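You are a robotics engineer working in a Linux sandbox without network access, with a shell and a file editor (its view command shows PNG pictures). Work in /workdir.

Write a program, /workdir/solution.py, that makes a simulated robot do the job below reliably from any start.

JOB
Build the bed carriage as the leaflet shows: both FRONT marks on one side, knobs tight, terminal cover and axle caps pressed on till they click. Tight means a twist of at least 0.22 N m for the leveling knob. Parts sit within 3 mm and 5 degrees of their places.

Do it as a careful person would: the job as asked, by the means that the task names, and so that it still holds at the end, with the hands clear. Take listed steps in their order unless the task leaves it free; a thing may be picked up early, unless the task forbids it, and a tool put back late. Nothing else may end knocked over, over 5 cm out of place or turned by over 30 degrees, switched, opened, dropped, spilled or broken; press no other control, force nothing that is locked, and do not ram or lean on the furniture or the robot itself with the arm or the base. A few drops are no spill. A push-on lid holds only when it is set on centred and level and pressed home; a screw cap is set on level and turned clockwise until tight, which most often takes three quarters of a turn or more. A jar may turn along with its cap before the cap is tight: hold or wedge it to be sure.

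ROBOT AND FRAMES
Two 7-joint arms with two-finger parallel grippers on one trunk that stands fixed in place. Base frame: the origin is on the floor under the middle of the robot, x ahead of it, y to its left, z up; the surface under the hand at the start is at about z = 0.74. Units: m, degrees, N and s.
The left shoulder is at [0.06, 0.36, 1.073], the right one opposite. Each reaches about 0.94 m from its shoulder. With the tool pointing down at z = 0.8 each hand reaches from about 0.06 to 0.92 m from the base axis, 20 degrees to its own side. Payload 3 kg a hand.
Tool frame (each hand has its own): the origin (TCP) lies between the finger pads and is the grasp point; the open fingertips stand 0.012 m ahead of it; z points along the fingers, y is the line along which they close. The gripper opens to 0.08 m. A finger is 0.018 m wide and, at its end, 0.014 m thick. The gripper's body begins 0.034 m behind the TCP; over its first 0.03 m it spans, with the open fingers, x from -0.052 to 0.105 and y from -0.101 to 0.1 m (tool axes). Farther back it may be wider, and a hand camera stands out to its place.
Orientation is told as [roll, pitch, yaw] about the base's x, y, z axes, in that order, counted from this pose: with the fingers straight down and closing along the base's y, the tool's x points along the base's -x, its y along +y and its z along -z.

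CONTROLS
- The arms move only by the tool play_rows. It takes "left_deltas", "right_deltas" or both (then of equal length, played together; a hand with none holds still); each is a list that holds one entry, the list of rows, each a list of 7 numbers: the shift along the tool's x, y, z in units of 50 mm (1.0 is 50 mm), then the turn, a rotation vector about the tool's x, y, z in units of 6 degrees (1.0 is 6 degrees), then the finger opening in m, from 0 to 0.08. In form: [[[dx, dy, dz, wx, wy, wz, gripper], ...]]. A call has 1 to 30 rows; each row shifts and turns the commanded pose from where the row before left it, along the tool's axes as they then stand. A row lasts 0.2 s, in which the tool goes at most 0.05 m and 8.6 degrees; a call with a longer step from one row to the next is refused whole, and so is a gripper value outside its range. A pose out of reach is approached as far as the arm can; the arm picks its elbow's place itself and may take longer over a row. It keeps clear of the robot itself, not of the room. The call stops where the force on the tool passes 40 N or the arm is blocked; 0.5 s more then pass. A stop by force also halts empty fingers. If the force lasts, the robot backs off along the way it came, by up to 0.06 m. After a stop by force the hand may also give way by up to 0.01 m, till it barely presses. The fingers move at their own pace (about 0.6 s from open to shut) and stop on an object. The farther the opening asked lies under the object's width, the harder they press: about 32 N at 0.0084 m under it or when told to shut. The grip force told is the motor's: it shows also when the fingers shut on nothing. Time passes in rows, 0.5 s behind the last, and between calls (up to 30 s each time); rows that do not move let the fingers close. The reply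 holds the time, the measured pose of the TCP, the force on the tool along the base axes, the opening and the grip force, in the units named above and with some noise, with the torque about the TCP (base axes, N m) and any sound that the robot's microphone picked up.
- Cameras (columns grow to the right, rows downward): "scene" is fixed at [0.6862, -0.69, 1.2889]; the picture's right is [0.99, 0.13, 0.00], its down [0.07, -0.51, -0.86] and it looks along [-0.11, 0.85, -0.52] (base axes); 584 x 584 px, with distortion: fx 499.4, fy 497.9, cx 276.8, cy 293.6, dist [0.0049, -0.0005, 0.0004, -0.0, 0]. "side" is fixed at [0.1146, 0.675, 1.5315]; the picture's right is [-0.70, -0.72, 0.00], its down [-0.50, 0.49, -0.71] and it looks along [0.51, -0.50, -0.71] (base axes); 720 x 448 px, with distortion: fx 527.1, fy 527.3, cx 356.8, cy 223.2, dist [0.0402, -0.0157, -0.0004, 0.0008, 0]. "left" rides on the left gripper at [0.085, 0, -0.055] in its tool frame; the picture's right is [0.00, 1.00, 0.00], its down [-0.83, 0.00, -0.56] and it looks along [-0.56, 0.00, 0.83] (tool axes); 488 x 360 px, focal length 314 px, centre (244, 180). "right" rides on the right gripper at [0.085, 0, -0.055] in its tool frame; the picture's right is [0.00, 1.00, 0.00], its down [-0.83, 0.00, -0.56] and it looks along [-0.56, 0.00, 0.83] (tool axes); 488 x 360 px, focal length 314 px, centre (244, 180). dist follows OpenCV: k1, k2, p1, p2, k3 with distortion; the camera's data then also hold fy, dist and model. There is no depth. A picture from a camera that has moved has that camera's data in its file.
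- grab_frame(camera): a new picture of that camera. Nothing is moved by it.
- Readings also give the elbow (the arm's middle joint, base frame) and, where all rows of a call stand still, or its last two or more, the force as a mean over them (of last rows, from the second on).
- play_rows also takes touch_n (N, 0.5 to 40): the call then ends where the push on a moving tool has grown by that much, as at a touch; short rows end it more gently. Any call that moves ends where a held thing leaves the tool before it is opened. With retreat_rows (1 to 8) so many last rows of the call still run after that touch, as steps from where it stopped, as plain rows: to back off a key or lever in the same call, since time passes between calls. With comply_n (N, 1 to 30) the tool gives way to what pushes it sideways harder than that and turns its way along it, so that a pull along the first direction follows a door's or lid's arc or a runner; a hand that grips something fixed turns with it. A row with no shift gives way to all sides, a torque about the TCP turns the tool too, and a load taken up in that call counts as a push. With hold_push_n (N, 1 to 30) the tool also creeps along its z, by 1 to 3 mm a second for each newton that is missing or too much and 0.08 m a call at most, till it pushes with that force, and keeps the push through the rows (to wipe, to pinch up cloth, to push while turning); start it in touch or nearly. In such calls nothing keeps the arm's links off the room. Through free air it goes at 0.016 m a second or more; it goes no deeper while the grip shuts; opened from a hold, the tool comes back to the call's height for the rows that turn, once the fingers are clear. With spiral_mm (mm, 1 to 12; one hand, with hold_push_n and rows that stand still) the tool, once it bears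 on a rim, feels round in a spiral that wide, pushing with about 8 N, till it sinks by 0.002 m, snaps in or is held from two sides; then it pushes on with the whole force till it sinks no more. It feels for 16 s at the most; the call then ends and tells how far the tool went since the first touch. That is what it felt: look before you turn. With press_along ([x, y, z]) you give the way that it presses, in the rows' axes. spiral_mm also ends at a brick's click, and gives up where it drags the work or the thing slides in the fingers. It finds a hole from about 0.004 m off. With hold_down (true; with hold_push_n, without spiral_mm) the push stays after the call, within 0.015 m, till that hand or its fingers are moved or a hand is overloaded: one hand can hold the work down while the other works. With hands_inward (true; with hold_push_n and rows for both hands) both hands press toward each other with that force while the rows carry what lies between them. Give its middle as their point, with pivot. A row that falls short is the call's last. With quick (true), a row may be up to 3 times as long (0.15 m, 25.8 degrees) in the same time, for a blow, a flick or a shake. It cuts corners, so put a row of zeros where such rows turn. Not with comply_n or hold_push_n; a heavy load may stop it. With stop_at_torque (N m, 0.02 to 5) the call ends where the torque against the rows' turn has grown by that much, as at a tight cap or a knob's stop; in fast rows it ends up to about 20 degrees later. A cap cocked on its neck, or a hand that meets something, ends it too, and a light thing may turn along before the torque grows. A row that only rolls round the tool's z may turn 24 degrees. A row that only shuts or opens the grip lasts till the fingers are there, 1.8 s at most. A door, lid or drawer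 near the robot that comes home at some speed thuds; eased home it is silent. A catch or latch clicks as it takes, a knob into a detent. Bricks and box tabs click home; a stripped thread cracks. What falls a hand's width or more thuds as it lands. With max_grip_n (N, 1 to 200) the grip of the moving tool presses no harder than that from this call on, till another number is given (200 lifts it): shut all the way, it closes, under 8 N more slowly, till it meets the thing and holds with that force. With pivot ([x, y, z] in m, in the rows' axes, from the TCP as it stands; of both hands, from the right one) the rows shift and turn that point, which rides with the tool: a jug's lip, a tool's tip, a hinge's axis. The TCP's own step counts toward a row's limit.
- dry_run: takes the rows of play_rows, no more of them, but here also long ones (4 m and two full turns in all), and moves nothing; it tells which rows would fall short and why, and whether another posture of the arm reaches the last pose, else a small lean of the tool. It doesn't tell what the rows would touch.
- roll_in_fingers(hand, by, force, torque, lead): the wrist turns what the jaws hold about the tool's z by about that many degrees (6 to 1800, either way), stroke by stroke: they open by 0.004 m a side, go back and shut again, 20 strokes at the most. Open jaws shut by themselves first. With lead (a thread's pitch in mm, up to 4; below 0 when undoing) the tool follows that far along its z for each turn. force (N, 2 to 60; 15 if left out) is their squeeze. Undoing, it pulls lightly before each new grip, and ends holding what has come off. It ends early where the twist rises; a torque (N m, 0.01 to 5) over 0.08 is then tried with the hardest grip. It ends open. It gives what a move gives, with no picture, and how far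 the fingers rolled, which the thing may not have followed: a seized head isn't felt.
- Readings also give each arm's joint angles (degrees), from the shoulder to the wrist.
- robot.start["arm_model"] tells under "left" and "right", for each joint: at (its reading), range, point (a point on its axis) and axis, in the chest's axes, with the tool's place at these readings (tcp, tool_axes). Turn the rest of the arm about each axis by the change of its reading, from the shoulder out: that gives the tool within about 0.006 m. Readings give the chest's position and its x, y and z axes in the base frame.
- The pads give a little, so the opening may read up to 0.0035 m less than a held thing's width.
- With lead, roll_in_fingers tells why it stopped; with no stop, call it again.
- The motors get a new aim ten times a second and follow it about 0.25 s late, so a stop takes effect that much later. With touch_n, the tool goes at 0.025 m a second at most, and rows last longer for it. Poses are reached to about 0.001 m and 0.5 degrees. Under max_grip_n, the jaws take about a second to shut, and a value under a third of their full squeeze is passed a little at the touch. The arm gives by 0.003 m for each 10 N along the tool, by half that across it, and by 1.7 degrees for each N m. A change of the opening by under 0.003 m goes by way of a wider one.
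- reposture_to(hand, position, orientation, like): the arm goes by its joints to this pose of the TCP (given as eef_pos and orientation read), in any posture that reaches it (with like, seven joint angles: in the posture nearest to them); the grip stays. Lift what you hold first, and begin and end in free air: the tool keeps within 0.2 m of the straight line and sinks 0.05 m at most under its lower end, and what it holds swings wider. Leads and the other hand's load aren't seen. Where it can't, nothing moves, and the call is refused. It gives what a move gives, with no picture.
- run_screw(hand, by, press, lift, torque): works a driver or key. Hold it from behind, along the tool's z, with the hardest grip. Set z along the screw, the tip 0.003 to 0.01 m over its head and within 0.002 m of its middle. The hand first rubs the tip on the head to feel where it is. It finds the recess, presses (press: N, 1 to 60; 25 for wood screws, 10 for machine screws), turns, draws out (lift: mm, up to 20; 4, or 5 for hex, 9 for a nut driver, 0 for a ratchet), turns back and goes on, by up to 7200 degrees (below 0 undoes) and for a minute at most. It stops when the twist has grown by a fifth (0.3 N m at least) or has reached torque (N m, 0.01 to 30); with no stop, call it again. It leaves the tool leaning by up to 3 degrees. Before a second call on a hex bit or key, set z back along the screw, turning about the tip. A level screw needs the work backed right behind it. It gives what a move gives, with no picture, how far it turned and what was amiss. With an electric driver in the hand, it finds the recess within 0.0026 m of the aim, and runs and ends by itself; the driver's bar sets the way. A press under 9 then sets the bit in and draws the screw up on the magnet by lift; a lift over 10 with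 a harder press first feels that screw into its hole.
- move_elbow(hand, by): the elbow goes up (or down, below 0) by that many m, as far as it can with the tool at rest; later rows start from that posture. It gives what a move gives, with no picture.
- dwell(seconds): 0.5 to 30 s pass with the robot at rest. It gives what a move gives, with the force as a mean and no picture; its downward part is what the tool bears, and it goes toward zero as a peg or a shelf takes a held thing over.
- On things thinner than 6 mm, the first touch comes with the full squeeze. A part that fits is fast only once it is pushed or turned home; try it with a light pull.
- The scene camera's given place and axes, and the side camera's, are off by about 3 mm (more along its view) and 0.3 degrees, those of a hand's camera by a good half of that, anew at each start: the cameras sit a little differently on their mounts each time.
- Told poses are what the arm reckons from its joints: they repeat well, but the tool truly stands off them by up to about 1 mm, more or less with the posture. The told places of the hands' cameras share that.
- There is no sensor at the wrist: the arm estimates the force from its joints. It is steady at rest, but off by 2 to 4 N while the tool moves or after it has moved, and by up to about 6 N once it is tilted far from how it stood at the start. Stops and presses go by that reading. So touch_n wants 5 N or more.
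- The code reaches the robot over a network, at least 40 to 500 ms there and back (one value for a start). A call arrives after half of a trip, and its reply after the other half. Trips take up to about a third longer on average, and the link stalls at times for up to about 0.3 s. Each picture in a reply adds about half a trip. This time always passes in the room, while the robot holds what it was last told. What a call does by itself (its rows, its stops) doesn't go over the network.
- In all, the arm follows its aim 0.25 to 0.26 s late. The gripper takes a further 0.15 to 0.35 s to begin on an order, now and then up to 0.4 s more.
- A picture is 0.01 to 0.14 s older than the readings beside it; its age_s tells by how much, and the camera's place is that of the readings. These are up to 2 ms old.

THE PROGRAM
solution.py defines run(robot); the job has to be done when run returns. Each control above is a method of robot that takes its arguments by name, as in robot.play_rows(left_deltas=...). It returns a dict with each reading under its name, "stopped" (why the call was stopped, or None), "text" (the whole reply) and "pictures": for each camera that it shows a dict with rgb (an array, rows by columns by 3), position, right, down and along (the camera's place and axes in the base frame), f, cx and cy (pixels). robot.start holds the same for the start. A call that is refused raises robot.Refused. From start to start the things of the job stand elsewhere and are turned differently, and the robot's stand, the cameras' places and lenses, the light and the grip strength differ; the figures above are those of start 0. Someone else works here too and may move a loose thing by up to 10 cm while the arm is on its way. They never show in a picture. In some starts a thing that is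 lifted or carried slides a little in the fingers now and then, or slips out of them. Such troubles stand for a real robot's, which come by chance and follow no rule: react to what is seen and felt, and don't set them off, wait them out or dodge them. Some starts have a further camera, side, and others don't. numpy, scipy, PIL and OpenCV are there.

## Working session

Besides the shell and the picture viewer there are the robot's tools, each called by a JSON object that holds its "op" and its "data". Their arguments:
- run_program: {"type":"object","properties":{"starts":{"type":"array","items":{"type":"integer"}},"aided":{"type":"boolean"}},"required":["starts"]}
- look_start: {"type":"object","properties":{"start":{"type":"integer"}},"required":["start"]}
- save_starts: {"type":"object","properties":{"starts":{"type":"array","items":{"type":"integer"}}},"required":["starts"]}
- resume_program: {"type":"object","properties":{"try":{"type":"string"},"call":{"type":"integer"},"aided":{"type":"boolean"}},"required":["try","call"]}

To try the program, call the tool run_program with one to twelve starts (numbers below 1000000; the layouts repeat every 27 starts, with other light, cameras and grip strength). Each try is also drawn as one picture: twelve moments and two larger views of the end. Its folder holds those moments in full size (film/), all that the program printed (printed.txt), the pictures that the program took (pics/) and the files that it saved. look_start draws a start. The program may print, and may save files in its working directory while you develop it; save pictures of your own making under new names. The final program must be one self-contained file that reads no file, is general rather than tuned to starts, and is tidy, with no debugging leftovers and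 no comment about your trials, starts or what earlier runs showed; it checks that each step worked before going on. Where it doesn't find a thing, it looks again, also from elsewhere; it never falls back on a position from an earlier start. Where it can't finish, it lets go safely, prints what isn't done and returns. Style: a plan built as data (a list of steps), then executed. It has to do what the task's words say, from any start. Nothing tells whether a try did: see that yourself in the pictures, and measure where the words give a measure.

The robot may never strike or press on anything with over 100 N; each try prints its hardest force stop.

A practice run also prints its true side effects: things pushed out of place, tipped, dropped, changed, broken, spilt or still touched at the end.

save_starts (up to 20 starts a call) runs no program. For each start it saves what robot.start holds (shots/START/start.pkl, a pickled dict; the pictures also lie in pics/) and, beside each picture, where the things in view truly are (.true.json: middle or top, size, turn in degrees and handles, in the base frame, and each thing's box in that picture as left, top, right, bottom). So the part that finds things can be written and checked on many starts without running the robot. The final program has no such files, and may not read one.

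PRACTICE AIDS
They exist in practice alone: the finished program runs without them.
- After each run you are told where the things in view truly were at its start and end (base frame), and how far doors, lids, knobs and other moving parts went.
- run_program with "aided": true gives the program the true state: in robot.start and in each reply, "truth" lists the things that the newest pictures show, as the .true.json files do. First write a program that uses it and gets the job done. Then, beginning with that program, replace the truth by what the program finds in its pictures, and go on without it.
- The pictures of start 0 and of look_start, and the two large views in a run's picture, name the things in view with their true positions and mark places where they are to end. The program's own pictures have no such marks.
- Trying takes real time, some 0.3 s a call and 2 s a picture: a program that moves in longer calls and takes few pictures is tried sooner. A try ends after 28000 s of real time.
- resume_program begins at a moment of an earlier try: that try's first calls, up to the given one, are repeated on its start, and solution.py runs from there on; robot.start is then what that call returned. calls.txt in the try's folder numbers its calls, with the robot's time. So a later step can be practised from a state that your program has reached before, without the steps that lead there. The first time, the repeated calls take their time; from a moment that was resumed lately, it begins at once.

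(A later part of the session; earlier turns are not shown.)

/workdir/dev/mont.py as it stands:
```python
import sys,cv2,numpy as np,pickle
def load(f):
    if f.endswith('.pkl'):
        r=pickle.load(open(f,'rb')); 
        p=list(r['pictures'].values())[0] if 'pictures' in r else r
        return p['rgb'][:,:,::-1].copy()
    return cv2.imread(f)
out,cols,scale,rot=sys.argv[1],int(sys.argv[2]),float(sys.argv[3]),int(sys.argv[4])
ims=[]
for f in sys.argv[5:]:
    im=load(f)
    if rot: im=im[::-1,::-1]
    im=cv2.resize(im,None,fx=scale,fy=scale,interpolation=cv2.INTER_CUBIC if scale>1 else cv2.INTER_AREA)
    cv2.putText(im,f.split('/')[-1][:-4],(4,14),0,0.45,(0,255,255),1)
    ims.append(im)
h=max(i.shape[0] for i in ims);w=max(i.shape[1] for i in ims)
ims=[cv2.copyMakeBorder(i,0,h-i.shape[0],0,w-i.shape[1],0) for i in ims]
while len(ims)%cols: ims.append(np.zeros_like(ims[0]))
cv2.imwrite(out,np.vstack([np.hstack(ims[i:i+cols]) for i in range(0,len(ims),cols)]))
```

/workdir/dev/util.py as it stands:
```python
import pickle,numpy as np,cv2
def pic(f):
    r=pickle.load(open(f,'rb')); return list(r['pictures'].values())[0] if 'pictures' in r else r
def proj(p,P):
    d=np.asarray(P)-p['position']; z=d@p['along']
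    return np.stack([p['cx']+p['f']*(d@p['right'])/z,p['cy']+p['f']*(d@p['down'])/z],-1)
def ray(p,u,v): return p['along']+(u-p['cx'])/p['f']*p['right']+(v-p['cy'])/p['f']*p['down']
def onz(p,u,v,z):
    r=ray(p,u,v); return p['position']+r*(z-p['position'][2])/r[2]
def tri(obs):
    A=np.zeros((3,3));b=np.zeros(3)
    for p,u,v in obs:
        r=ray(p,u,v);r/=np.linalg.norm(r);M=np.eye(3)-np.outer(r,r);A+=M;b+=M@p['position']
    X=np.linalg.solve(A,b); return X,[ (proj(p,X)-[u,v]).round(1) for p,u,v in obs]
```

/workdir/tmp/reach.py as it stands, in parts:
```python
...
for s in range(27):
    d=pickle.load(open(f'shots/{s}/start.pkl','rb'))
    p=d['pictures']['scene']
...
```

{"op": "run_program", "data": {"starts": [1,3,7,12,16,20], "aided": true}}

```text
start 1: the program ran to its end; ended at 70 s after 52 calls; force stops 0; side effects: none; picture: runs/010_start1/film.png
truly, at the start (base frame, m): silicone spacer middle [0.628, 0.064, 0.749], turned -39.0 degrees; silicone spacer middle [0.493, 0.041, 0.749], turned -113.0 degrees; silicone spacer middle [0.43, -0.146, 0.749], turned -87.0 degrees; silicone spacer middle [0.5, 0.317, 0.749], turned 169.0 degrees; carriage plate middle [0.579, 0.235, 0.77], turned 44.0 degrees; guide wheel middle [0.623, -0.408, 0.745], turned -27.0 degrees; guide wheel middle [0.484, -0.068, 0.745], turned 140.0 degrees; guide wheel middle [0.542, -0.475, 0.745], turned -120.0 degrees; terminal cover middle [0.455, -0.019, 0.747], turned -24.0 degrees; leveling knob middle [0.467, -0.194, 0.747], turned -106.0 degrees; leveling knob middle [0.469, -0.362, 0.747], turned -118.0 degrees; leveling knob middle [0.544, -0.265, 0.747], turned -73.0 degrees; leveling knob middle [0.553, -0.363, 0.747], turned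 -118.0 degrees; axle cap middle [0.62, -0.31, 0.747], turned -59.0 degrees; axle cap middle [0.636, -0.228, 0.747], turned -74.0 degrees; axle cap middle [0.736, -0.369, 0.747], turned -74.0 degrees
truly, at the end (base frame, m): silicone spacer middle [0.628, 0.064, 0.749], turned -39.0 degrees; silicone spacer middle [0.493, 0.041, 0.749], turned -113.0 degrees; silicone spacer middle [0.43, -0.146, 0.749], turned -87.0 degrees; silicone spacer middle [0.5, 0.317, 0.749], turned 169.0 degrees; carriage plate middle [0.631, 0.283, 0.757], turned 52.0 degrees; guide wheel middle [0.623, -0.408, 0.745], turned -27.0 degrees; guide wheel middle [0.484, -0.068, 0.745], turned 140.0 degrees; guide wheel middle [0.542, -0.475, 0.745], turned -120.0 degrees; terminal cover middle [0.455, -0.019, 0.747], turned -24.0 degrees; leveling knob middle [0.467, -0.194, 0.747], turned -106.0 degrees; leveling knob middle [0.469, -0.362, 0.747], turned -118.0 degrees; leveling knob middle [0.544, -0.265, 0.747], turned -73.0 degrees; leveling knob middle [0.553, -0.363, 0.747], turned -118.0 degrees; axle cap middle [0.62, -0.31, 0.747], turned -59.0 degrees; axle cap middle [0.636, -0.228, 0.747], turned -74.0 degrees; axle cap middle [0.736, -0.369, 0.747], turned -74.0 degrees
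bed [ 0.6078 -0.0893  0.    ]
wall 110.66953539848328

start 3: the program ran to its end; ended at 65 s after 50 calls; force stops 0; side effects: none; picture: runs/010_start3/film.png
truly, at the start (base frame, m): silicone spacer middle [0.825, 0.027, 0.749], turned -56.0 degrees; silicone spacer middle [0.627, -0.021, 0.749], turned -98.0 degrees; silicone spacer middle [0.569, 0.337, 0.749], turned 167.0 degrees; silicone spacer middle [0.685, 0.35, 0.749], turned 26.0 degrees; carriage plate middle [0.681, 0.255, 0.765], turned -8.0 degrees; guide wheel middle [0.86, -0.215, 0.745], turned 28.0 degrees; guide wheel middle [0.59, -0.066, 0.745], turned 132.0 degrees; guide wheel middle [0.768, -0.202, 0.745], turned 15.0 degrees; terminal cover middle [0.617, 0.026, 0.747], turned -143.0 degrees; leveling knob middle [0.635, -0.275, 0.747], turned -90.0 degrees; leveling knob middle [0.635, -0.345, 0.747], turned -90.0 degrees; leveling knob middle [0.705, -0.275, 0.747], turned -90.0 degrees; leveling knob middle [0.701, -0.362, 0.747], turned -141.0 degrees; axle cap middle [0.835, -0.26, 0.747], turned -90.0 degrees; axle cap middle [0.818, -0.33, 0.747], turned 97.0 degrees; axle cap middle [0.835, -0.38, 0.747], turned -90.0 degrees
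truly, at the end (base frame, m): silicone spacer middle [0.825, 0.027, 0.749], turned -56.0 degrees; silicone spacer middle [0.627, -0.021, 0.749], turned -98.0 degrees; silicone spacer middle [0.569, 0.337, 0.749], turned 167.0 degrees; silicone spacer middle [0.685, 0.35, 0.749], turned 26.0 degrees; carriage plate middle [0.681, 0.255, 0.765], turned -8.0 degrees; guide wheel middle [0.86, -0.215, 0.745], turned 28.0 degrees; guide wheel middle [0.59, -0.066, 0.745], turned 132.0 degrees; guide wheel middle [0.768, -0.202, 0.745], turned 15.0 degrees; terminal cover middle [0.617, 0.026, 0.747], turned -143.0 degrees; leveling knob middle [0.635, -0.275, 0.747], turned -90.0 degrees; leveling knob middle [0.635, -0.345, 0.747], turned -90.0 degrees; leveling knob middle [0.705, -0.275, 0.747], turned -90.0 degrees; leveling knob middle [0.701, -0.362, 0.747], turned -141.0 degrees; axle cap middle [0.835, -0.26, 0.747], turned -90.0 degrees; axle cap middle [0.818, -0.33, 0.747], turned 97.0 degrees; axle cap middle [0.835, -0.38, 0.747], turned -90.0 degrees
bed [ 0.7551 -0.0916  0.    ]
wall 103.9545669555664

start 7: the program ran to its end; ended at 74 s after 52 calls; force stops 0; side effects: none; picture: runs/010_start7/film.png
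truly, at the start (base frame, m): silicone spacer middle [0.631, 0.144, 0.749], turned -8.0 degrees; silicone spacer middle [0.712, 0.096, 0.749], turned 145.0 degrees; silicone spacer middle [0.545, 0.357, 0.749], turned -117.0 degrees; silicone spacer middle [0.454, 0.063, 0.749], turned -29.0 degrees; carriage plate middle [0.509, 0.302, 0.767], turned -172.0 degrees; guide wheel middle [0.661, -0.389, 0.745], turned 168.0 degrees; guide wheel middle [0.736, -0.087, 0.745], turned -116.0 degrees; guide wheel middle [0.757, -0.302, 0.745], turned 5.0 degrees; terminal cover middle [0.48, 0.12, 0.747], turned -90.0 degrees; leveling knob middle [0.485, -0.225, 0.747], turned -90.0 degrees; leveling knob middle [0.485, -0.295, 0.747], turned -90.0 degrees; leveling knob middle [0.555, -0.225, 0.747], turned -90.0 degrees; leveling knob middle [0.555, -0.295, 0.747], turned -90.0 degrees; axle cap middle [0.685, -0.21, 0.747], turned -90.0 degrees; axle cap middle [0.667, -0.287, 0.747], turned 105.0 degrees; axle cap middle [0.685, -0.33, 0.747], turned -90.0 degrees
truly, at the end (base frame, m): silicone spacer middle [0.631, 0.144, 0.749], turned -8.0 degrees; silicone spacer middle [0.712, 0.096, 0.749], turned 145.0 degrees; silicone spacer middle [0.545, 0.357, 0.749], turned -117.0 degrees; silicone spacer middle [0.454, 0.063, 0.749], turned -29.0 degrees; carriage plate middle [0.509, 0.302, 0.767], turned -172.0 degrees; guide wheel middle [0.661, -0.389, 0.745], turned 168.0 degrees; guide wheel middle [0.736, -0.087, 0.745], turned -116.0 degrees; guide wheel middle [0.757, -0.302, 0.745], turned 5.0 degrees; terminal cover middle [0.48, 0.12, 0.747], turned -90.0 degrees; leveling knob middle [0.485, -0.225, 0.747], turned -90.0 degrees; leveling knob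 middle [0.485, -0.295, 0.747], turned -90.0 degrees; leveling knob middle [0.555, -0.225, 0.747], turned -90.0 degrees; leveling knob middle [0.555, -0.295, 0.747], turned -90.0 degrees; axle cap middle [0.685, -0.21, 0.747], turned -90.0 degrees; axle cap middle [0.667, -0.287, 0.747], turned 105.0 degrees; axle cap middle [0.685, -0.33, 0.747], turned -90.0 degrees
bed [ 0.6062 -0.0413  0.    ]
wall 116.55628490447998

start 12: the program ran to its end; ended at 79 s after 48 calls; force stops 0; side effects: none; picture: runs/010_start12/film.png
truly, at the start (base frame, m): silicone spacer middle [0.662, 0.165, 0.749], turned 142.0 degrees; silicone spacer middle [0.664, 0.236, 0.749], turned 118.0 degrees; silicone spacer middle [0.79, 0.378, 0.749], turned -138.0 degrees; silicone spacer middle [0.673, 0.309, 0.749], turned 119.0 degrees; carriage plate middle [0.808, 0.242, 0.772], turned 110.0 degrees; guide wheel middle [0.648, -0.033, 0.745], turned -124.0 degrees; guide wheel middle [0.626, -0.126, 0.745], turned -176.0 degrees; guide wheel middle [0.754, -0.178, 0.745], turned 37.0 degrees; terminal cover middle [0.673, 0.055, 0.747], turned -151.0 degrees; leveling knob middle [0.701, -0.128, 0.747], turned -95.0 degrees; leveling knob middle [0.785, -0.311, 0.747], turned -27.0 degrees; leveling knob middle [0.695, -0.202, 0.747], turned -70.0 degrees; leveling knob middle [0.762, -0.233, 0.747], turned -96.0 degrees; axle cap middle [0.862, -0.155, 0.747], turned -65.0 degrees; axle cap middle [0.872, -0.194, 0.747], turned -81.0 degrees; axle cap middle [0.811, -0.192, 0.747], turned 141.0 degrees
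truly, at the end (base frame, m): silicone spacer middle [0.662, 0.165, 0.749], turned 142.0 degrees; silicone spacer middle [0.664, 0.236, 0.749], turned 118.0 degrees; silicone spacer middle [0.79, 0.378, 0.749], turned -138.0 degrees; silicone spacer middle [0.673, 0.309, 0.749], turned 119.0 degrees; carriage plate middle [0.808, 0.242, 0.772], turned 110.0 degrees; guide wheel middle [0.648, -0.033, 0.745], turned -124.0 degrees; guide wheel middle [0.626, -0.126, 0.745], turned -176.0 degrees; guide wheel middle [0.754, -0.178, 0.745], turned 37.0 degrees; terminal cover middle [0.673, 0.055, 0.747], turned -151.0 degrees; leveling knob middle [0.701, -0.128, 0.747], turned -95.0 degrees; leveling knob middle [0.785, -0.311, 0.747], turned -27.0 degrees; leveling knob middle [0.695, -0.202, 0.747], turned -70.0 degrees; leveling knob middle [0.762, -0.233, 0.747], turned -96.0 degrees; axle cap middle [0.862, -0.155, 0.747], turned -65.0 degrees; axle cap middle [0.872, -0.194, 0.747], turned -81.0 degrees; axle cap middle [0.811, -0.192, 0.747], turned 141.0 degrees
bed [0.8063 0.0151 0.    ]
wall 111.94064617156982

start 16: the program ran to its end; ended at 86 s after 52 calls; force stops 0; side effects: none; picture: runs/010_start16/film.png
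truly, at the start (base frame, m): silicone spacer middle [0.607, -0.016, 0.749], turned -46.0 degrees; silicone spacer middle [0.629, 0.035, 0.749], turned -151.0 degrees; silicone spacer middle [0.579, 0.048, 0.749], turned -118.0 degrees; silicone spacer middle [0.776, 0.501, 0.749], turned -47.0 degrees; carriage plate middle [0.691, 0.355, 0.768], turned 159.0 degrees; guide wheel middle [0.584, -0.102, 0.745], turned 180.0 degrees; guide wheel middle [0.841, -0.393, 0.745], turned -93.0 degrees; guide wheel middle [0.781, -0.134, 0.745], turned -98.0 degrees; terminal cover middle [0.7, 0.152, 0.747], turned -179.0 degrees; leveling knob middle [0.643, -0.172, 0.747], turned -97.0 degrees; leveling knob middle [0.619, -0.289, 0.747], turned -80.0 degrees; leveling knob middle [0.701, -0.16, 0.747], turned -89.0 degrees; leveling knob middle [0.763, -0.277, 0.747], turned -73.0 degrees; axle cap middle [0.891, -0.079, 0.747], turned -81.0 degrees; axle cap middle [0.859, -0.15, 0.747], turned -71.0 degrees; axle cap middle [0.824, -0.241, 0.747], turned -88.0 degrees
truly, at the end (base frame, m): silicone spacer middle [0.607, -0.016, 0.749], turned -46.0 degrees; silicone spacer middle [0.629, 0.035, 0.749], turned -151.0 degrees; silicone spacer middle [0.579, 0.048, 0.749], turned -118.0 degrees; silicone spacer middle [0.776, 0.501, 0.749], turned -47.0 degrees; carriage plate middle [0.691, 0.355, 0.768], turned 159.0 degrees; guide wheel middle [0.584, -0.102, 0.745], turned 180.0 degrees; guide wheel middle [0.841, -0.393, 0.745], turned -93.0 degrees; guide wheel middle [0.781, -0.134, 0.745], turned -98.0 degrees; terminal cover middle [0.7, 0.152, 0.747], turned -179.0 degrees; leveling knob middle [0.643, -0.172, 0.747], turned -97.0 degrees; leveling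 knob middle [0.619, -0.289, 0.747], turned -80.0 degrees; leveling knob middle [0.701, -0.16, 0.747], turned -89.0 degrees; leveling knob middle [0.763, -0.277, 0.747], turned -73.0 degrees; axle cap middle [0.891, -0.079, 0.747], turned -81.0 degrees; axle cap middle [0.859, -0.15, 0.747], turned -71.0 degrees; axle cap middle [0.824, -0.241, 0.747], turned -88.0 degrees
bed [0.7581 0.0091 0.    ]
wall 119.10543513298035

start 20: the program ran to its end; ended at 68 s after 52 calls; force stops 0; side effects: none; picture: runs/010_start20/film.png
truly, at the start (base frame, m): silicone spacer middle [0.617, 0.269, 0.749], turned 164.0 degrees; silicone spacer middle [0.656, 0.39, 0.749], turned 85.0 degrees; silicone spacer middle [0.63, 0.445, 0.749], turned 150.0 degrees; silicone spacer middle [0.839, 0.17, 0.749], turned 173.0 degrees; carriage plate middle [0.721, 0.51, 0.754], turned 167.0 degrees; guide wheel middle [0.716, -0.296, 0.745], turned -71.0 degrees; guide wheel middle [0.581, -0.107, 0.745], turned -134.0 degrees; guide wheel middle [0.796, -0.287, 0.745], turned 102.0 degrees; terminal cover middle [0.627, -0.024, 0.747], turned 9.0 degrees; leveling knob middle [0.65, -0.128, 0.747], turned -83.0 degrees; leveling knob middle [0.631, -0.294, 0.747], turned -82.0 degrees; leveling knob middle [0.784, -0.224, 0.747], turned -98.0 degrees; leveling knob middle [0.704, -0.213, 0.747], turned 66.0 degrees; axle cap middle [0.837, -0.14, 0.747], turned -119.0 degrees; axle cap middle [0.74, -0.141, 0.747], turned -110.0 degrees; axle cap middle [0.804, -0.177, 0.747], turned -112.0 degrees
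truly, at the end (base frame, m): silicone spacer middle [0.617, 0.269, 0.749], turned 164.0 degrees; silicone spacer middle [0.656, 0.39, 0.749], turned 85.0 degrees; silicone spacer middle [0.63, 0.445, 0.749], turned 150.0 degrees; silicone spacer middle [0.839, 0.17, 0.749], turned 173.0 degrees; carriage plate middle [0.721, 0.51, 0.754], turned 167.0 degrees; guide wheel middle [0.716, -0.296, 0.745], turned -71.0 degrees; guide wheel middle [0.581, -0.107, 0.745], turned -134.0 degrees; guide wheel middle [0.796, -0.287, 0.745], turned 102.0 degrees; terminal cover middle [0.627, -0.024, 0.747], turned 9.0 degrees; leveling knob middle [0.65, -0.128, 0.747], turned -83.0 degrees; leveling knob middle [0.631, -0.294, 0.747], turned -82.0 degrees; leveling knob middle [0.784, -0.224, 0.747], turned -98.0 degrees; leveling knob middle [0.704, -0.213, 0.747], turned 66.0 degrees; axle cap middle [0.837, -0.14, 0.747], turned -119.0 degrees; axle cap middle [0.74, -0.141, 0.747], turned -110.0 degrees; axle cap middle [0.804, -0.177, 0.747], turned -112.0 degrees
bed [0.7572 0.0043 0.    ]
wall 108.83146047592163
```

```bash
cd /workdir; ls runs; tail -n 4 runs/01[0-9]_*/printed.txt | cut -c1-200
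```

```text
003_start0
004_start0
005_start0
006_start0
007_start0
008_start0
009_start0
010_start1
010_start12
010_start16
010_start20
010_start3
010_start7
==> runs/010_start1/printed.txt <==
bed [ 0.6078 -0.0893  0.    ]
wall 110.66953539848328

==> runs/010_start12/printed.txt <==
bed [0.8063 0.0151 0.    ]
wall 111.94064617156982

==> runs/010_start16/printed.txt <==
bed [0.7581 0.0091 0.    ]
wall 119.10543513298035

==> runs/010_start20/printed.txt <==
bed [0.7572 0.0043 0.    ]
wall 108.83146047592163

==> runs/010_start3/printed.txt <==
bed [ 0.7551 -0.0916  0.    ]
wall 103.9545669555664

==> runs/010_start7/printed.txt <==
bed [ 0.6062 -0.0413  0.    ]
wall 116.55628490447998
```

```bash
cd /workdir
python3 dev/mont.py tmp/a.png 4 1 0 $(for s in 1 3 12 16 20; do for n in right_32 right_10 left_15 left_40; do echo runs/010_start$s/survey_$n.pkl; done; done)
```

```text
(no output)
```

View /workdir/tmp/a.png

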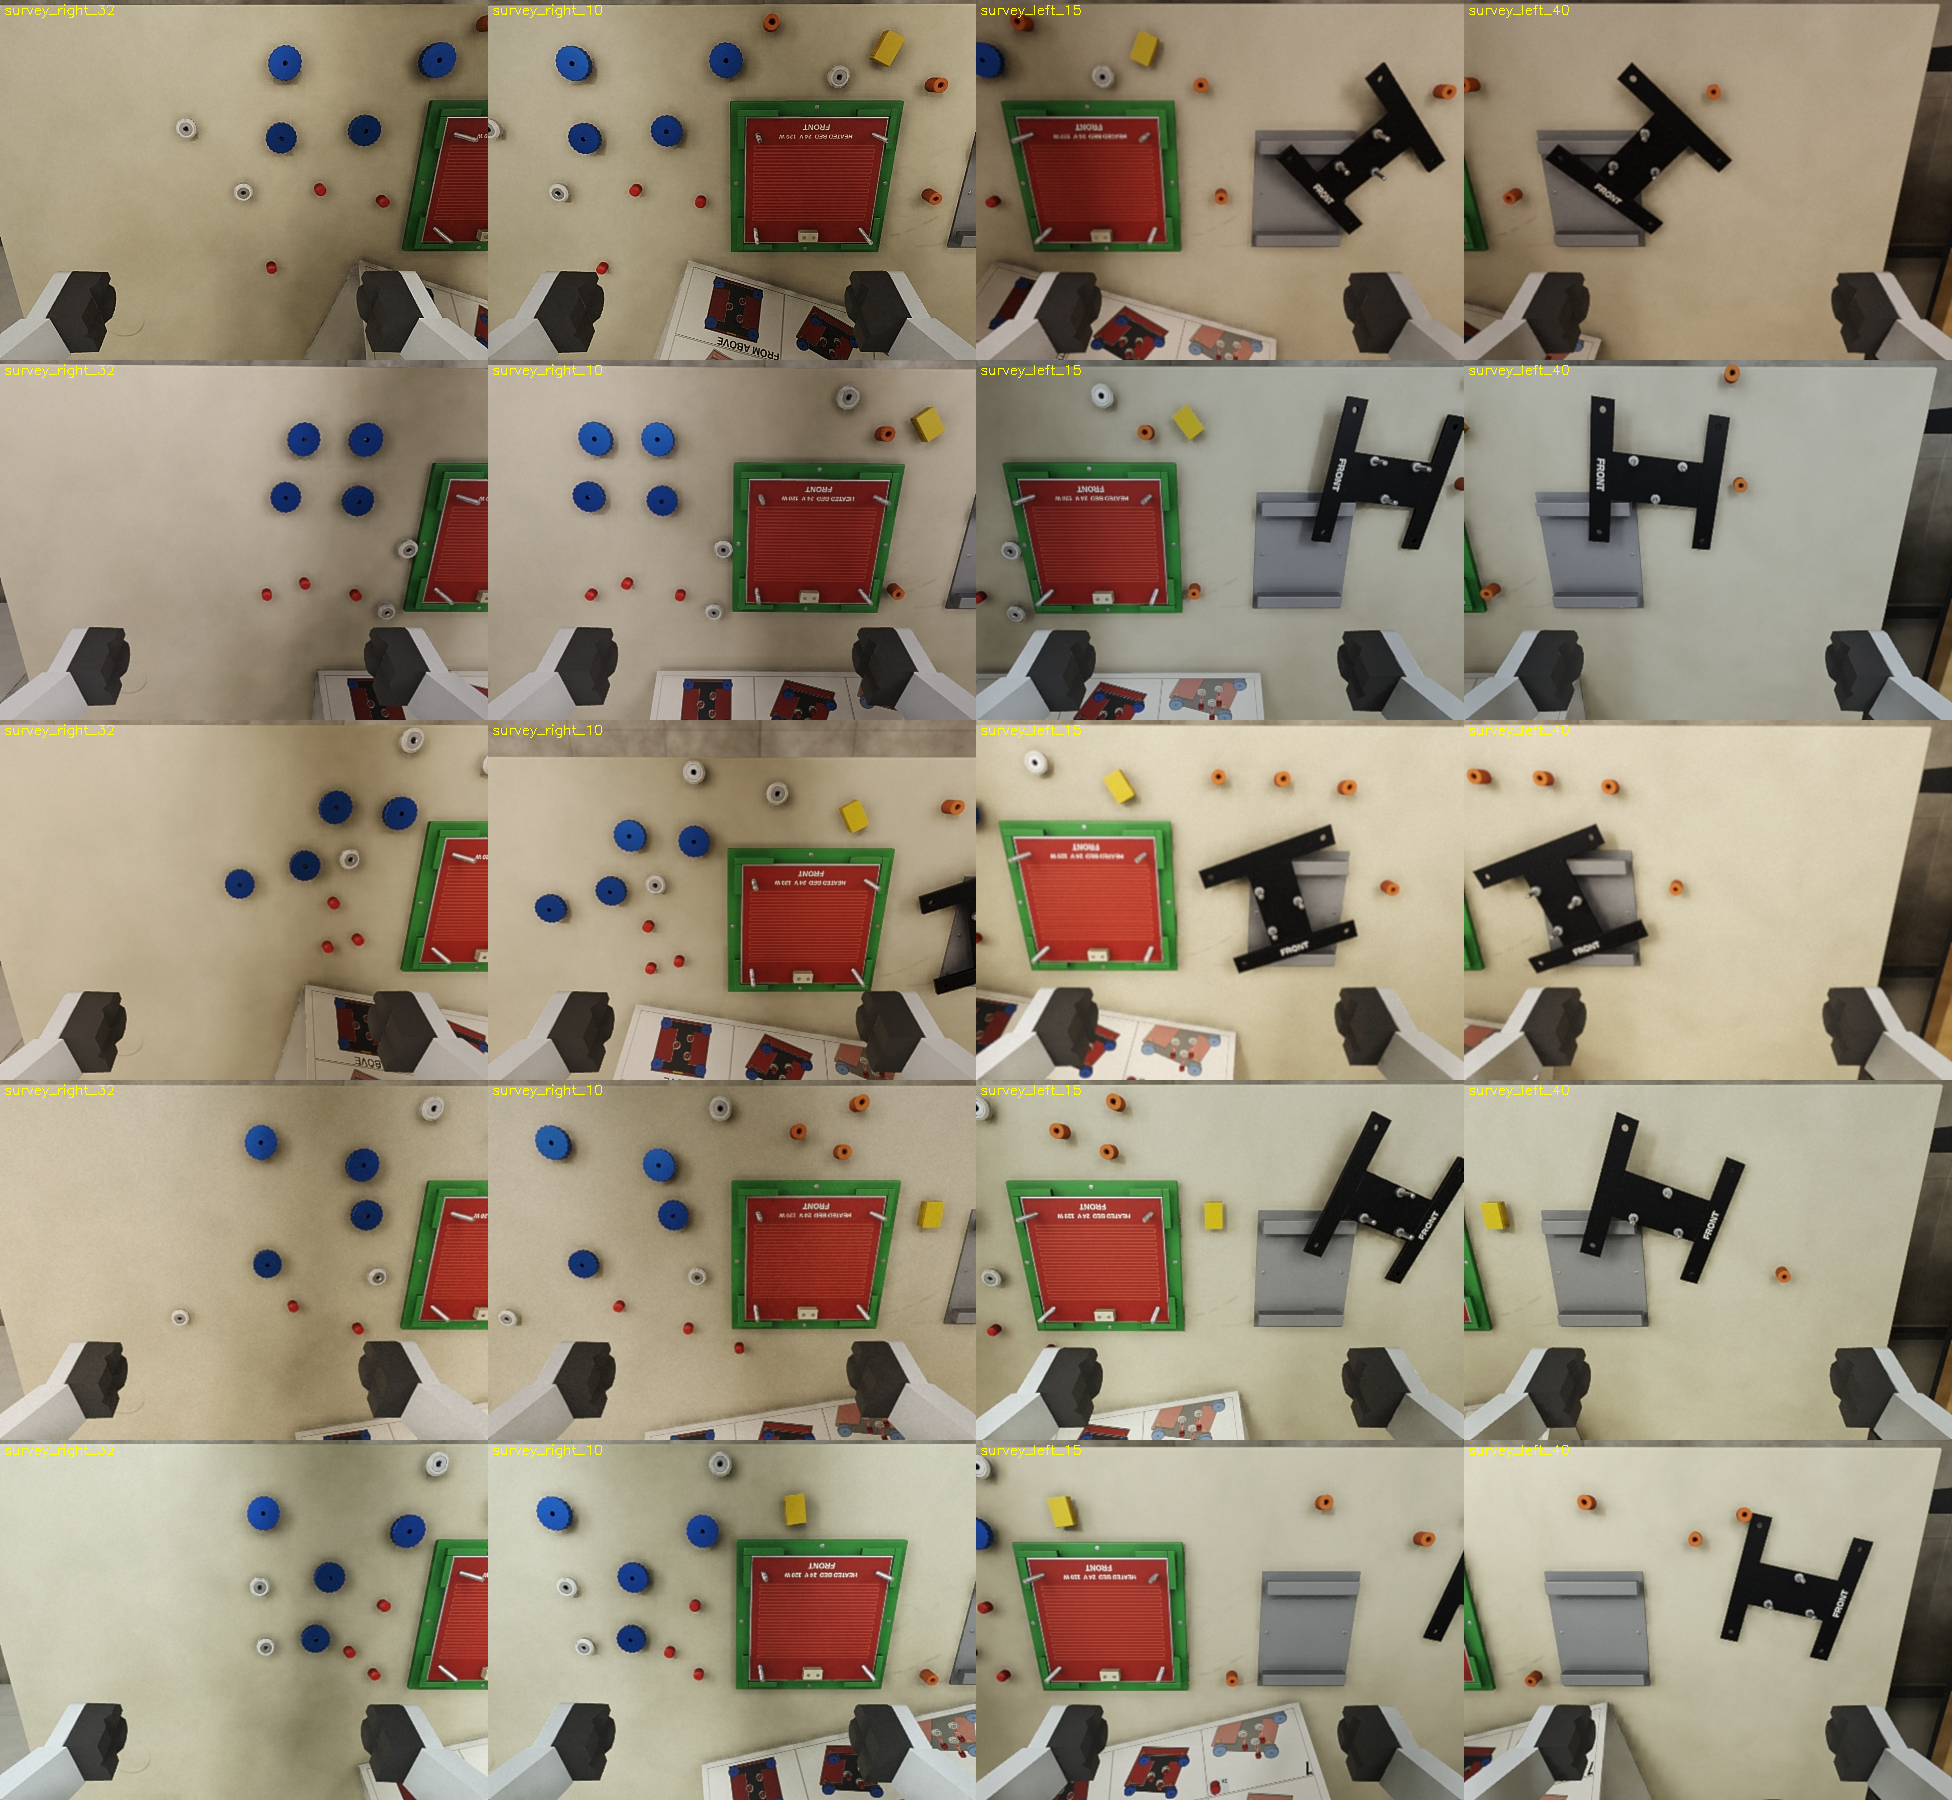

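```bash
cd /workdir; python3 - <<'E'
import sys; sys.path.insert(0,'dev')
from util import *
print([(round(pickle.load(open(f'shots/{s}/start.pkl','rb'))['pictures'][h]['f']),) for s in range(0,27,2) for h in ('left','right')])
for s in range(27):
    d=pickle.load(open(f'shots/{s}/start.pkl','rb'))
    for h in ('left','right'):
        p=d['pictures'][h]
        if 'dist' in p or p['rgb'].shape!=(360,488,3) or p['cx']!=244: print(s,h,p.keys(),p['rgb'].shape)
def ortho(p,c,hx,hy,z,res):
    xs=np.arange(-hx,hx+1e-9,res); ys=np.arange(-hy,hy+1e-9,res)
    X,Y=np.meshgrid(xs,ys,indexing='ij'); uv=proj(p,np.stack([X+c[0],Y+c[1],X*0+z],-1)).astype(np.float32)
    return cv2.remap(p['rgb'][:,:,::-1],uv[...,0]-.5,uv[...,1]-.5,cv2.INTER_CUBIC)
im=ortho(pic('runs/010_start3/bed_right_a.pkl'),(0.7535,-0.0915),.11,.11,.753,.0002)
for k in range(-100,101,20):
    i=int((k+110)*5); cv2.line(im,(i,0),(i,12),(255,255,0),1); cv2.line(im,(0,i),(12,i),(255,255,0),1); cv2.putText(im,str(k),(i-10,24),0,.4,(255,255,0)); cv2.putText(im,str(k),(14,i+4),0,.4,(255,255,0))
cv2.imwrite('tmp/a.png',im)
E
```

```text
[(314,), (314,), (314,), (314,), (314,), (314,), (314,), (314,), (314,), (314,), (314,), (314,), (314,), (314,), (314,), (314,), (314,), (314,), (314,), (314,), (314,), (314,), (314,), (314,), (314,), (314,), (314,), (314,)]
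```

View /workdir/tmp/a.png

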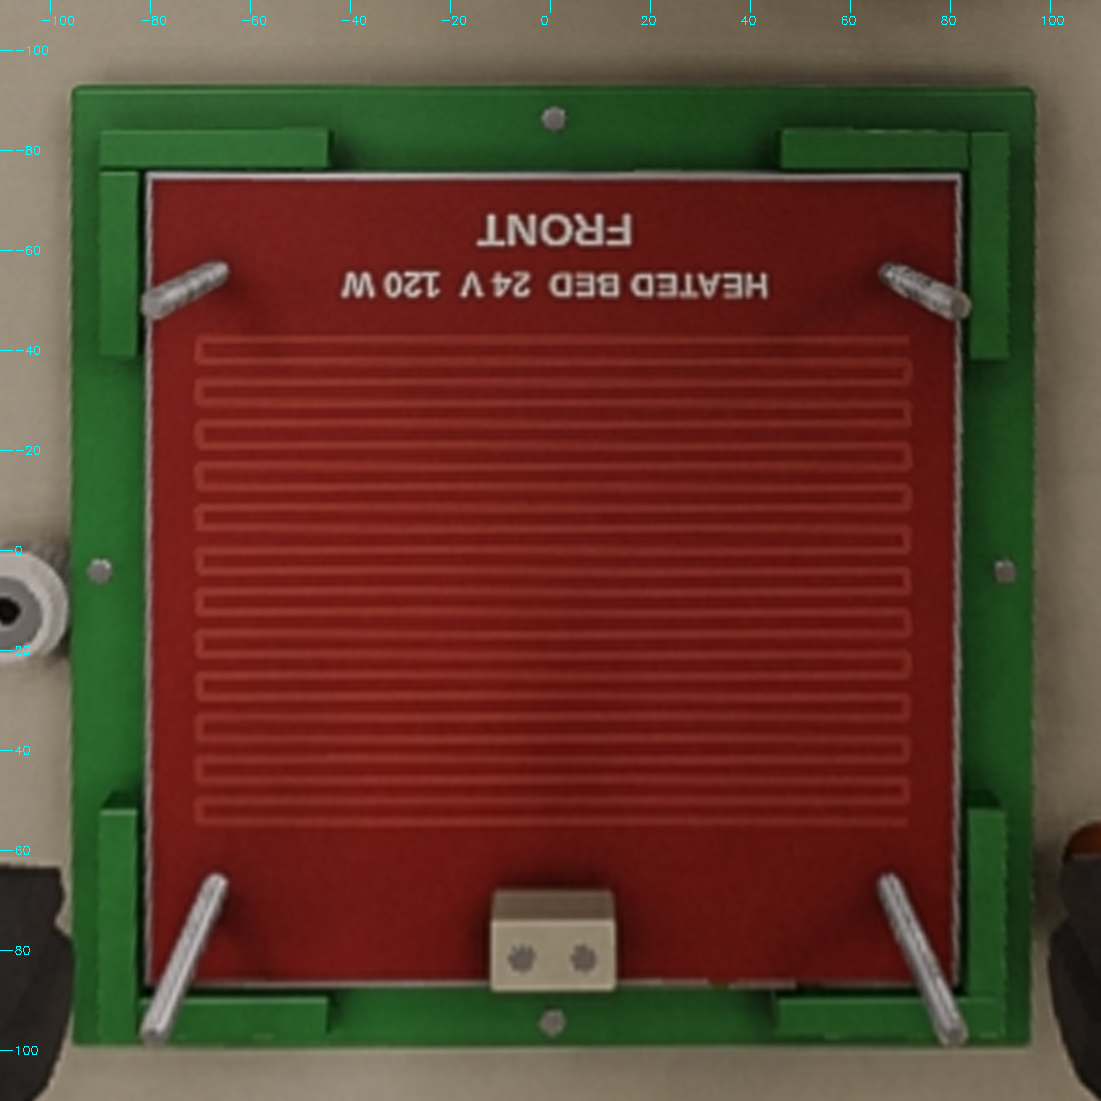

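```bash
cd /workdir; cat > tmp/pnp.py <<'E'
import sys; sys.path.insert(0,'dev')
from util import *
import glob,os
from scipy.spatial.transform import Rotation as Rot
from scipy.optimize import least_squares
np.set_printoptions(precision=2,suppress=True,linewidth=200)
def cam(p): return p['position'],Rot.from_matrix(np.array([p['right'],p['down'],p['along']])).as_matrix()
def pj(o,A,X):
    d=(X-o)@A.T; return np.c_[243.5+313.9*d[:,0]/d[:,2],179.5+313.9*d[:,1]/d[:,2]]
def fing(uv): return (uv[:,1]>258)&(abs(uv[:,0]-244)>110)
def prof(field,uv,n,L):
    s=np.arange(-L-2,L+2.01,.25); q=(uv[:,None]+s[None,:,None]*n[:,None]).astype(np.float32)
    return s,cv2.remap(field,q[...,0],q[...,1],cv2.INTER_LINEAR)
def lines(g):
    out=[]; t=np.linspace(-1,1,40)
    for ax in (0,1):
        for sg in (-1,1):
            P=np.zeros((40,3));P[:,ax]=sg*g[0];P[:,1-ax]=t*.076; N=np.zeros(3);N[ax]=sg; out.append((P,N,'e'))
    for k in range(24):
        P=np.zeros((10,3));P[:,0]=g[1]+g[2]*k;P[:,1]=np.linspace(-.06,.06,10); out.append((P,np.array([1.,0,0]),'r'))
    for sg in(-1,1):
        P=np.array([[g[1]+g[2]*(k+.5),sg*g[3],0] for k in range(0 if sg<0 else 1,23,2)]); out.append((P,np.array([0,1.,0]),'r'))
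    return out
G=np.array([.080,-.0478,.00421,.0706])
def measure(p,o,A,c,R,g,L,ridge):
    im=p['rgb'].astype(np.float32); E=cv2.GaussianBlur(im[...,0]-im[...,1],(0,0),.6); Rd=cv2.GaussianBlur(im[...,0]+im[...,1],(0,0),.7)
    M=[]
    for P,N,kind in lines(g):
        uv=pj(o,A,P@R.T+c); T=np.cross(N,[0,0,1]); t=pj(o,A,(P+T*1e-3)@R.T+c)-uv; n=np.c_[t[:,1],-t[:,0]]; n/=np.linalg.norm(n,axis=1)[:,None]
        dn=((pj(o,A,(P+N*1e-3)@R.T+c)-uv)*n).sum(1); n*=np.sign(dn)[:,None]
        ok=(uv>4).all(1)&(uv<[483,355]).all(1)&~fing(uv)
        if kind=='e':
            s,v=prof(E,uv,n,L); r=v[:,4:-12]-v[:,12:-4]; ok&=r.max(1)>25
        else:
            s,v=prof(Rd,uv,n,1.5); r=v[:,8:-8]-.5*(v[:,:-16]+v[:,16:]); ok&=(r.max(1)>3)&(r.max(1)<50)&ridge&(abs(dn)>.9)
        r=cv2.GaussianBlur(r,(5,1),0); k=r.argmax(1); ok&=(k>0)&(k<r.shape[1]-1); k=k.clip(1,r.shape[1]-2); i=np.arange(len(k))
        a,b,cc=r[i,k-1],r[i,k],r[i,k+1]; d=s[8:-8][k]+.25*.5*(a-cc)/(a-2*b+cc-1e-6)
        M.append((uv+d[:,None]*n,n,ok))
    return [np.concatenate(z) for z in zip(*M)]
def allP(g): return np.vstack([l[0] for l in lines(g)])
def mount(o,A,m): return o+A.T@m[:3]*1e-3, Rot.from_rotvec(np.radians(m[3:])).as_matrix()@A
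def bedpose(b): return b[:3]*1e-3,Rot.from_rotvec(np.radians(b[3:])).as_matrix()
B0={1:(607.8,-89.3),3:(759,-91),7:(608,-41),12:(808,15),16:(758,9),20:(758,4)}
ALL=[]
for s in B0:
  for h in('left','right'):
    fs=sorted(glob.glob(f'runs/010_start{s}/bed_{h}_*.pkl')); ps=[pic(f) for f in fs]
    b=np.array([*B0[s],753,0,0,0.]); m=np.zeros(6)
    for L,ridge in((10,0),(5,0),(2,0),(1.5,1),(1.5,1)):
        Ms=[measure(p,*mount(*cam(p),m),*bedpose(b),G,L,bool(ridge)) for p in ps]
        def res(x):
            c,R=bedpose(x[:6]); X=allP(G)@R.T+c
            return np.concatenate([((pj(*mount(*cam(p),x[6:]),X)-M[0])*M[1]).sum(1)[M[2]] for p,M in zip(ps,Ms)]+[x[6:]/[2,2,2,.2,.2,.2]])
        r=least_squares(res,np.r_[b,m],loss='soft_l1',f_scale=.5); b,m=r.x[:6],r.x[6:]
    print(s,h,'bed',b,'mount',m,'rms',np.median(abs(r.fun)).round(2))
    for f,p in zip(fs,ps):
        bb=b.copy(); o,A=mount(*cam(p),m)
        for it in range(3):
            M=measure(p,o,A,*bedpose(bb),G,1.5,True)
            def res1(x):
                c,R=bedpose(x); return np.r_[((pj(o,A,allP(G)@R.T+c)-M[0])*M[1]).sum(1)[M[2]],(x-b)/[3,3,3,.3,.3,.3]]
            r=least_squares(res1,bb,loss='soft_l1',f_scale=.2); bb=r.x
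        ALL.append((o,A,bb,M))
        print('    ',os.path.basename(f)[:-4].ljust(13),bb-b,M[2].sum(),np.median(abs(r.fun)).round(2))
def resg(g):
    return np.concatenate([((pj(o,A,allP(g*1e-3)@bedpose(bb)[1].T+bedpose(bb)[0])-M[0])*M[1]).sum(1)[M[2]] for o,A,bb,M in ALL])
print(least_squares(resg,G*1e3,loss='soft_l1',f_scale=.2).x.round(3).tolist())
E
python3 tmp/pnp.py
```

```text
1 left bed [609.54 -90.14 758.03  -0.17  -1.     0.1 ] mount [-1.55  1.44 -0.5  -0.15 -0.26  0.18] rms 0.25
     bed_left_a    [ 0.47  0.73 -1.68  0.18  0.4  -0.03] 333 0.12
     bed_left_b    [ 0.07 -0.07 -0.51 -0.26  0.4   0.06] 370 0.16
     bed_left_c    [-0.47  0.05 -0.86  0.12  0.53 -0.02] 185 0.11
     bed_left_s0   [ 1.26  0.19 -2.26  0.2   0.47  0.03] 266 0.13
     bed_left_s1   [ 3.71 -1.26 -3.81 -0.02 -2.69 -0.1 ] 180 0.27
     bed_left_s2   [ 0.73  0.19 -2.61  0.35 -1.02  0.  ] 160 0.28
1 right bed [609.28 -90.63 756.33   0.24  -1.07  -0.24] mount [ 3.5   1.3   1.51 -0.17  0.35 -0.19] rms 0.35
     bed_right_a   [-0.02  0.35 -0.66 -0.37  1.45 -0.06] 406 0.28
     bed_right_b   [ 0.13  0.14 -0.48  0.34  0.89 -0.01] 377 0.14
     bed_right_c   [ 0.78  0.15  1.45 -0.05 -1.1   0.11] 191 0.2
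     bed_right_s0  [ 3.59 -1.27 -3.8  -0.44 -2.01 -0.09] 199 0.29
     bed_right_s1  [-8.02 -0.36  8.46 -0.05  4.44  0.16] 141 0.13
     bed_right_s2  [ 0.73 -0.36 -1.59 -0.1  -0.28 -0.01] 168 0.22
3 left bed [760.23 -90.55 754.07  -0.06  -0.49  -0.01] mount [ 1.99 -0.69  3.    0.23  0.12 -0.01] rms 0.22
     bed_left_a    [-1.24 -0.02  1.41 -0.14  0.73 -0.07] 339 0.12
     bed_left_b    [ 0.16 -0.32 -0.5  -0.39  0.23 -0.12] 341 0.11
     bed_left_c    [ 0.76  0.17  1.45  0.76 -0.68 -0.27] 229 0.16
     bed_left_s0   [ 0.93  1.39 -0.8  -0.27 -0.45 -0.19] 258 0.13
     bed_left_s1   [ 0.09 -0.07 -0.32 -0.05  0.22 -0.12] 239 0.13
3 right bed [759.5  -92.55 755.25   0.04  -0.78  -0.1 ] mount [-0.51  0.66 -1.78  0.1   0.18  0.09] rms 0.27
     bed_right_a   [-0.19  0.37  0.37 -0.24  1.33  0.04] 393 0.19
     bed_right_b   [ 0.04  0.14 -0.43  0.44  0.4  -0.11] 380 0.12
     bed_right_c   [-0.31 -0.03 -0.43 -0.02  0.37  0.08] 206 0.1
     bed_right_s0  [ 0.81 -0.14 -1.94 -0.26  0.33 -0.06] 259 0.14
     bed_right_s1  [ 0.87 -0.1  -1.32 -0.32  0.17  0.01] 217 0.13
     bed_right_s2  [ 0.67 -0.24 -2.09 -0.15 -1.05  0.  ] 171 0.26
7 left bed [610.38 -39.37 755.19  -0.01  -0.92  -0.01] mount [ 0.62  2.83  1.62 -0.14 -0.19  0.19] rms 0.3
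     bed_left_a    [-0.16 -0.24  0.38  0.07  1.31  0.02] 391 0.23
     bed_left_b    [ 0.05 -0.14 -0.53 -0.37  0.42  0.11] 381 0.14
     bed_left_c    [ 0.84 -0.32  1.72  0.11 -0.87 -0.14] 239 0.18
     bed_left_s0   [ 0.91  0.23 -2.04  0.08  0.38  0.04] 269 0.15
     bed_left_s1   [ 0.68 -1.42 -1.58  0.26  0.49  0.12] 265 0.15
     bed_left_s2   [ 0.15  0.14 -0.35  0.17 -0.06  0.02] 158 0.3
7 right bed [609.85 -41.53 756.28   0.21  -0.78   0.  ] mount [ 0.2   2.56 -1.08 -0.46  0.06  0.01] rms 0.3
     bed_right_a   [-0.1   0.2   0.08 -0.13  1.41 -0.  ] 388 0.19
     bed_right_b   [ 0.08  0.19 -0.56  0.2   0.41 -0.06] 382 0.15
     bed_right_c   [ 0.68  0.23  1.28 -0.07 -1.21  0.04] 218 0.17
     bed_right_s0  [ 4.52 -0.37 -4.54 -0.05 -2.93  0.16] 222 0.26
     bed_right_s1  [ 4.05  0.9  -4.1   0.27 -2.76  0.32] 184 0.27
     bed_right_s2  [ 0.13 -0.12 -0.68 -0.04 -0.27  0.07] 166 0.23
12 left bed [809.12   9.99 754.24  -0.17   0.04  -0.02] mount [ 2.28  1.2  -0.79 -0.13  0.13 -0.04] rms 0.26
     bed_left_a    [-1.15 -0.07  1.4  -0.06  0.82 -0.01] 368 0.13
     bed_left_b    [ 0.07 -0.28 -0.23 -0.55 -0.03 -0.15] 380 0.15
     bed_left_c    [ 0.75 -0.07  1.36  0.66 -1.23 -0.16] 226 0.16
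     bed_left_s0   [ 1.16  1.17 -1.11 -0.04 -0.46 -0.05] 256 0.13
     bed_left_s1   [ 0.11 -0.07 -0.36  0.14  0.28  0.03] 272 0.14
12 right bed [809.     8.91 753.56   0.11   0.13  -0.05] mount [-2.78  0.23  3.06  0.   -0.45 -0.16] rms 0.24
     bed_right_a   [-0.73 -0.09  0.81  0.05  0.52 -0.09] 331 0.11
     bed_right_b   [ 0.04  0.21 -0.09  0.62  0.29  0.2 ] 380 0.13
     bed_right_c   [ 0.85  0.39  1.52 -0.64 -1.65  0.06] 230 0.19
     bed_right_s0  [ 1.3  -1.15 -1.28  0.2  -0.47  0.15] 267 0.13
     bed_right_s1  [ 1.89  0.34 -2.01  0.18 -0.43  0.21] 242 0.1
16 left bed [759.79  10.53 755.56  -0.07  -0.57   0.26] mount [ 0.17  1.31  0.57 -0.08  0.3   0.06] rms 0.28
     bed_left_a    [-0.38  0.15  0.71 -0.05  0.66 -0.04] 407 0.23
     bed_left_b    [ 0.06 -0.32 -0.49 -0.82  0.24 -0.07] 380 0.13
     bed_left_c    [ 0.73 -0.19  1.35  0.46 -0.84 -0.16] 222 0.17
     bed_left_s0   [ 0.79 -0.46 -0.88 -0.06 -0.    0.01] 226 0.11
     bed_left_s1   [ 0.8  -0.44 -1.41 -0.04 -0.1  -0.02] 260 0.11
     bed_left_s2   [ 0.1   0.4  -0.75 -0.01 -0.85 -0.15] 153 0.27
16 right bed [760.51   8.85 754.87   0.12  -0.84  -0.12] mount [-0.4   2.35 -3.3  -0.17 -0.18 -0.22] rms 0.32
     bed_right_a   [-0.47  0.28  0.85 -0.03  1.4   0.01] 381 0.13
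     bed_right_b   [ 0.12  0.26 -0.58  0.73  0.72  0.05] 384 0.15
     bed_right_c   [ 0.77  0.28  1.52 -0.48 -0.81  0.11] 238 0.17
     bed_right_s0  [ 0.83 -0.85 -1.29  0.03  0.18  0.09] 274 0.15
     bed_right_s1  [ 1.02  1.03 -2.17 -0.02  0.04  0.03] 279 0.16
     bed_right_s2  [ 0.21 -0.18 -0.75  0.06 -0.65  0.09] 134 0.28
20 left bed [760.61   9.28 753.92  -0.2   -0.67  -0.09] mount [ 2.88 -0.3  -2.04  0.14  0.89  0.15] rms 0.35
     bed_left_a    [-0.37  0.44  0.56 -0.48  1.08 -0.06] 379 0.13
     bed_left_b    [ 0.16 -0.28 -0.48 -0.8   0.59 -0.28] 392 0.16
     bed_left_c    [ 0.44 -0.33  0.95  1.29 -0.77 -0.08] 237 0.16
     bed_left_s0   [ 0.69 -0.43 -0.78 -0.44 -0.16 -0.23] 235 0.12
     bed_left_s1   [ 1.47 -0.52 -2.41 -0.56 -0.13 -0.31] 260 0.12
     bed_left_s2   [ 0.13 -0.   -0.76 -0.24 -0.97 -0.28] 118 0.3
20 right bed [759.87   7.96 755.89   0.17  -0.6   -0.21] mount [ 0.39  2.53 -2.4  -0.08  0.25  0.07] rms 0.26
     bed_right_a   [-0.45  0.46  0.74 -0.17  1.27  0.05] 380 0.14
     bed_right_b   [ 0.08  0.13 -0.12  0.38  0.53 -0.04] 380 0.12
     bed_right_c   [ 0.9   0.18  1.7  -0.25 -1.07  0.  ] 223 0.19
     bed_right_s0  [ 0.94 -0.1  -1.27 -0.16  0.08  0.07] 260 0.11
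     bed_right_s1  [ 0.86 -0.84 -1.83 -0.01 -0.03  0.23] 231 0.13
     bed_right_s2  [ 0.06 -0.12 -0.27 -0.03 -0.34  0.06] 133 0.26
[80.04, -47.732, 4.201, 70.562]
```

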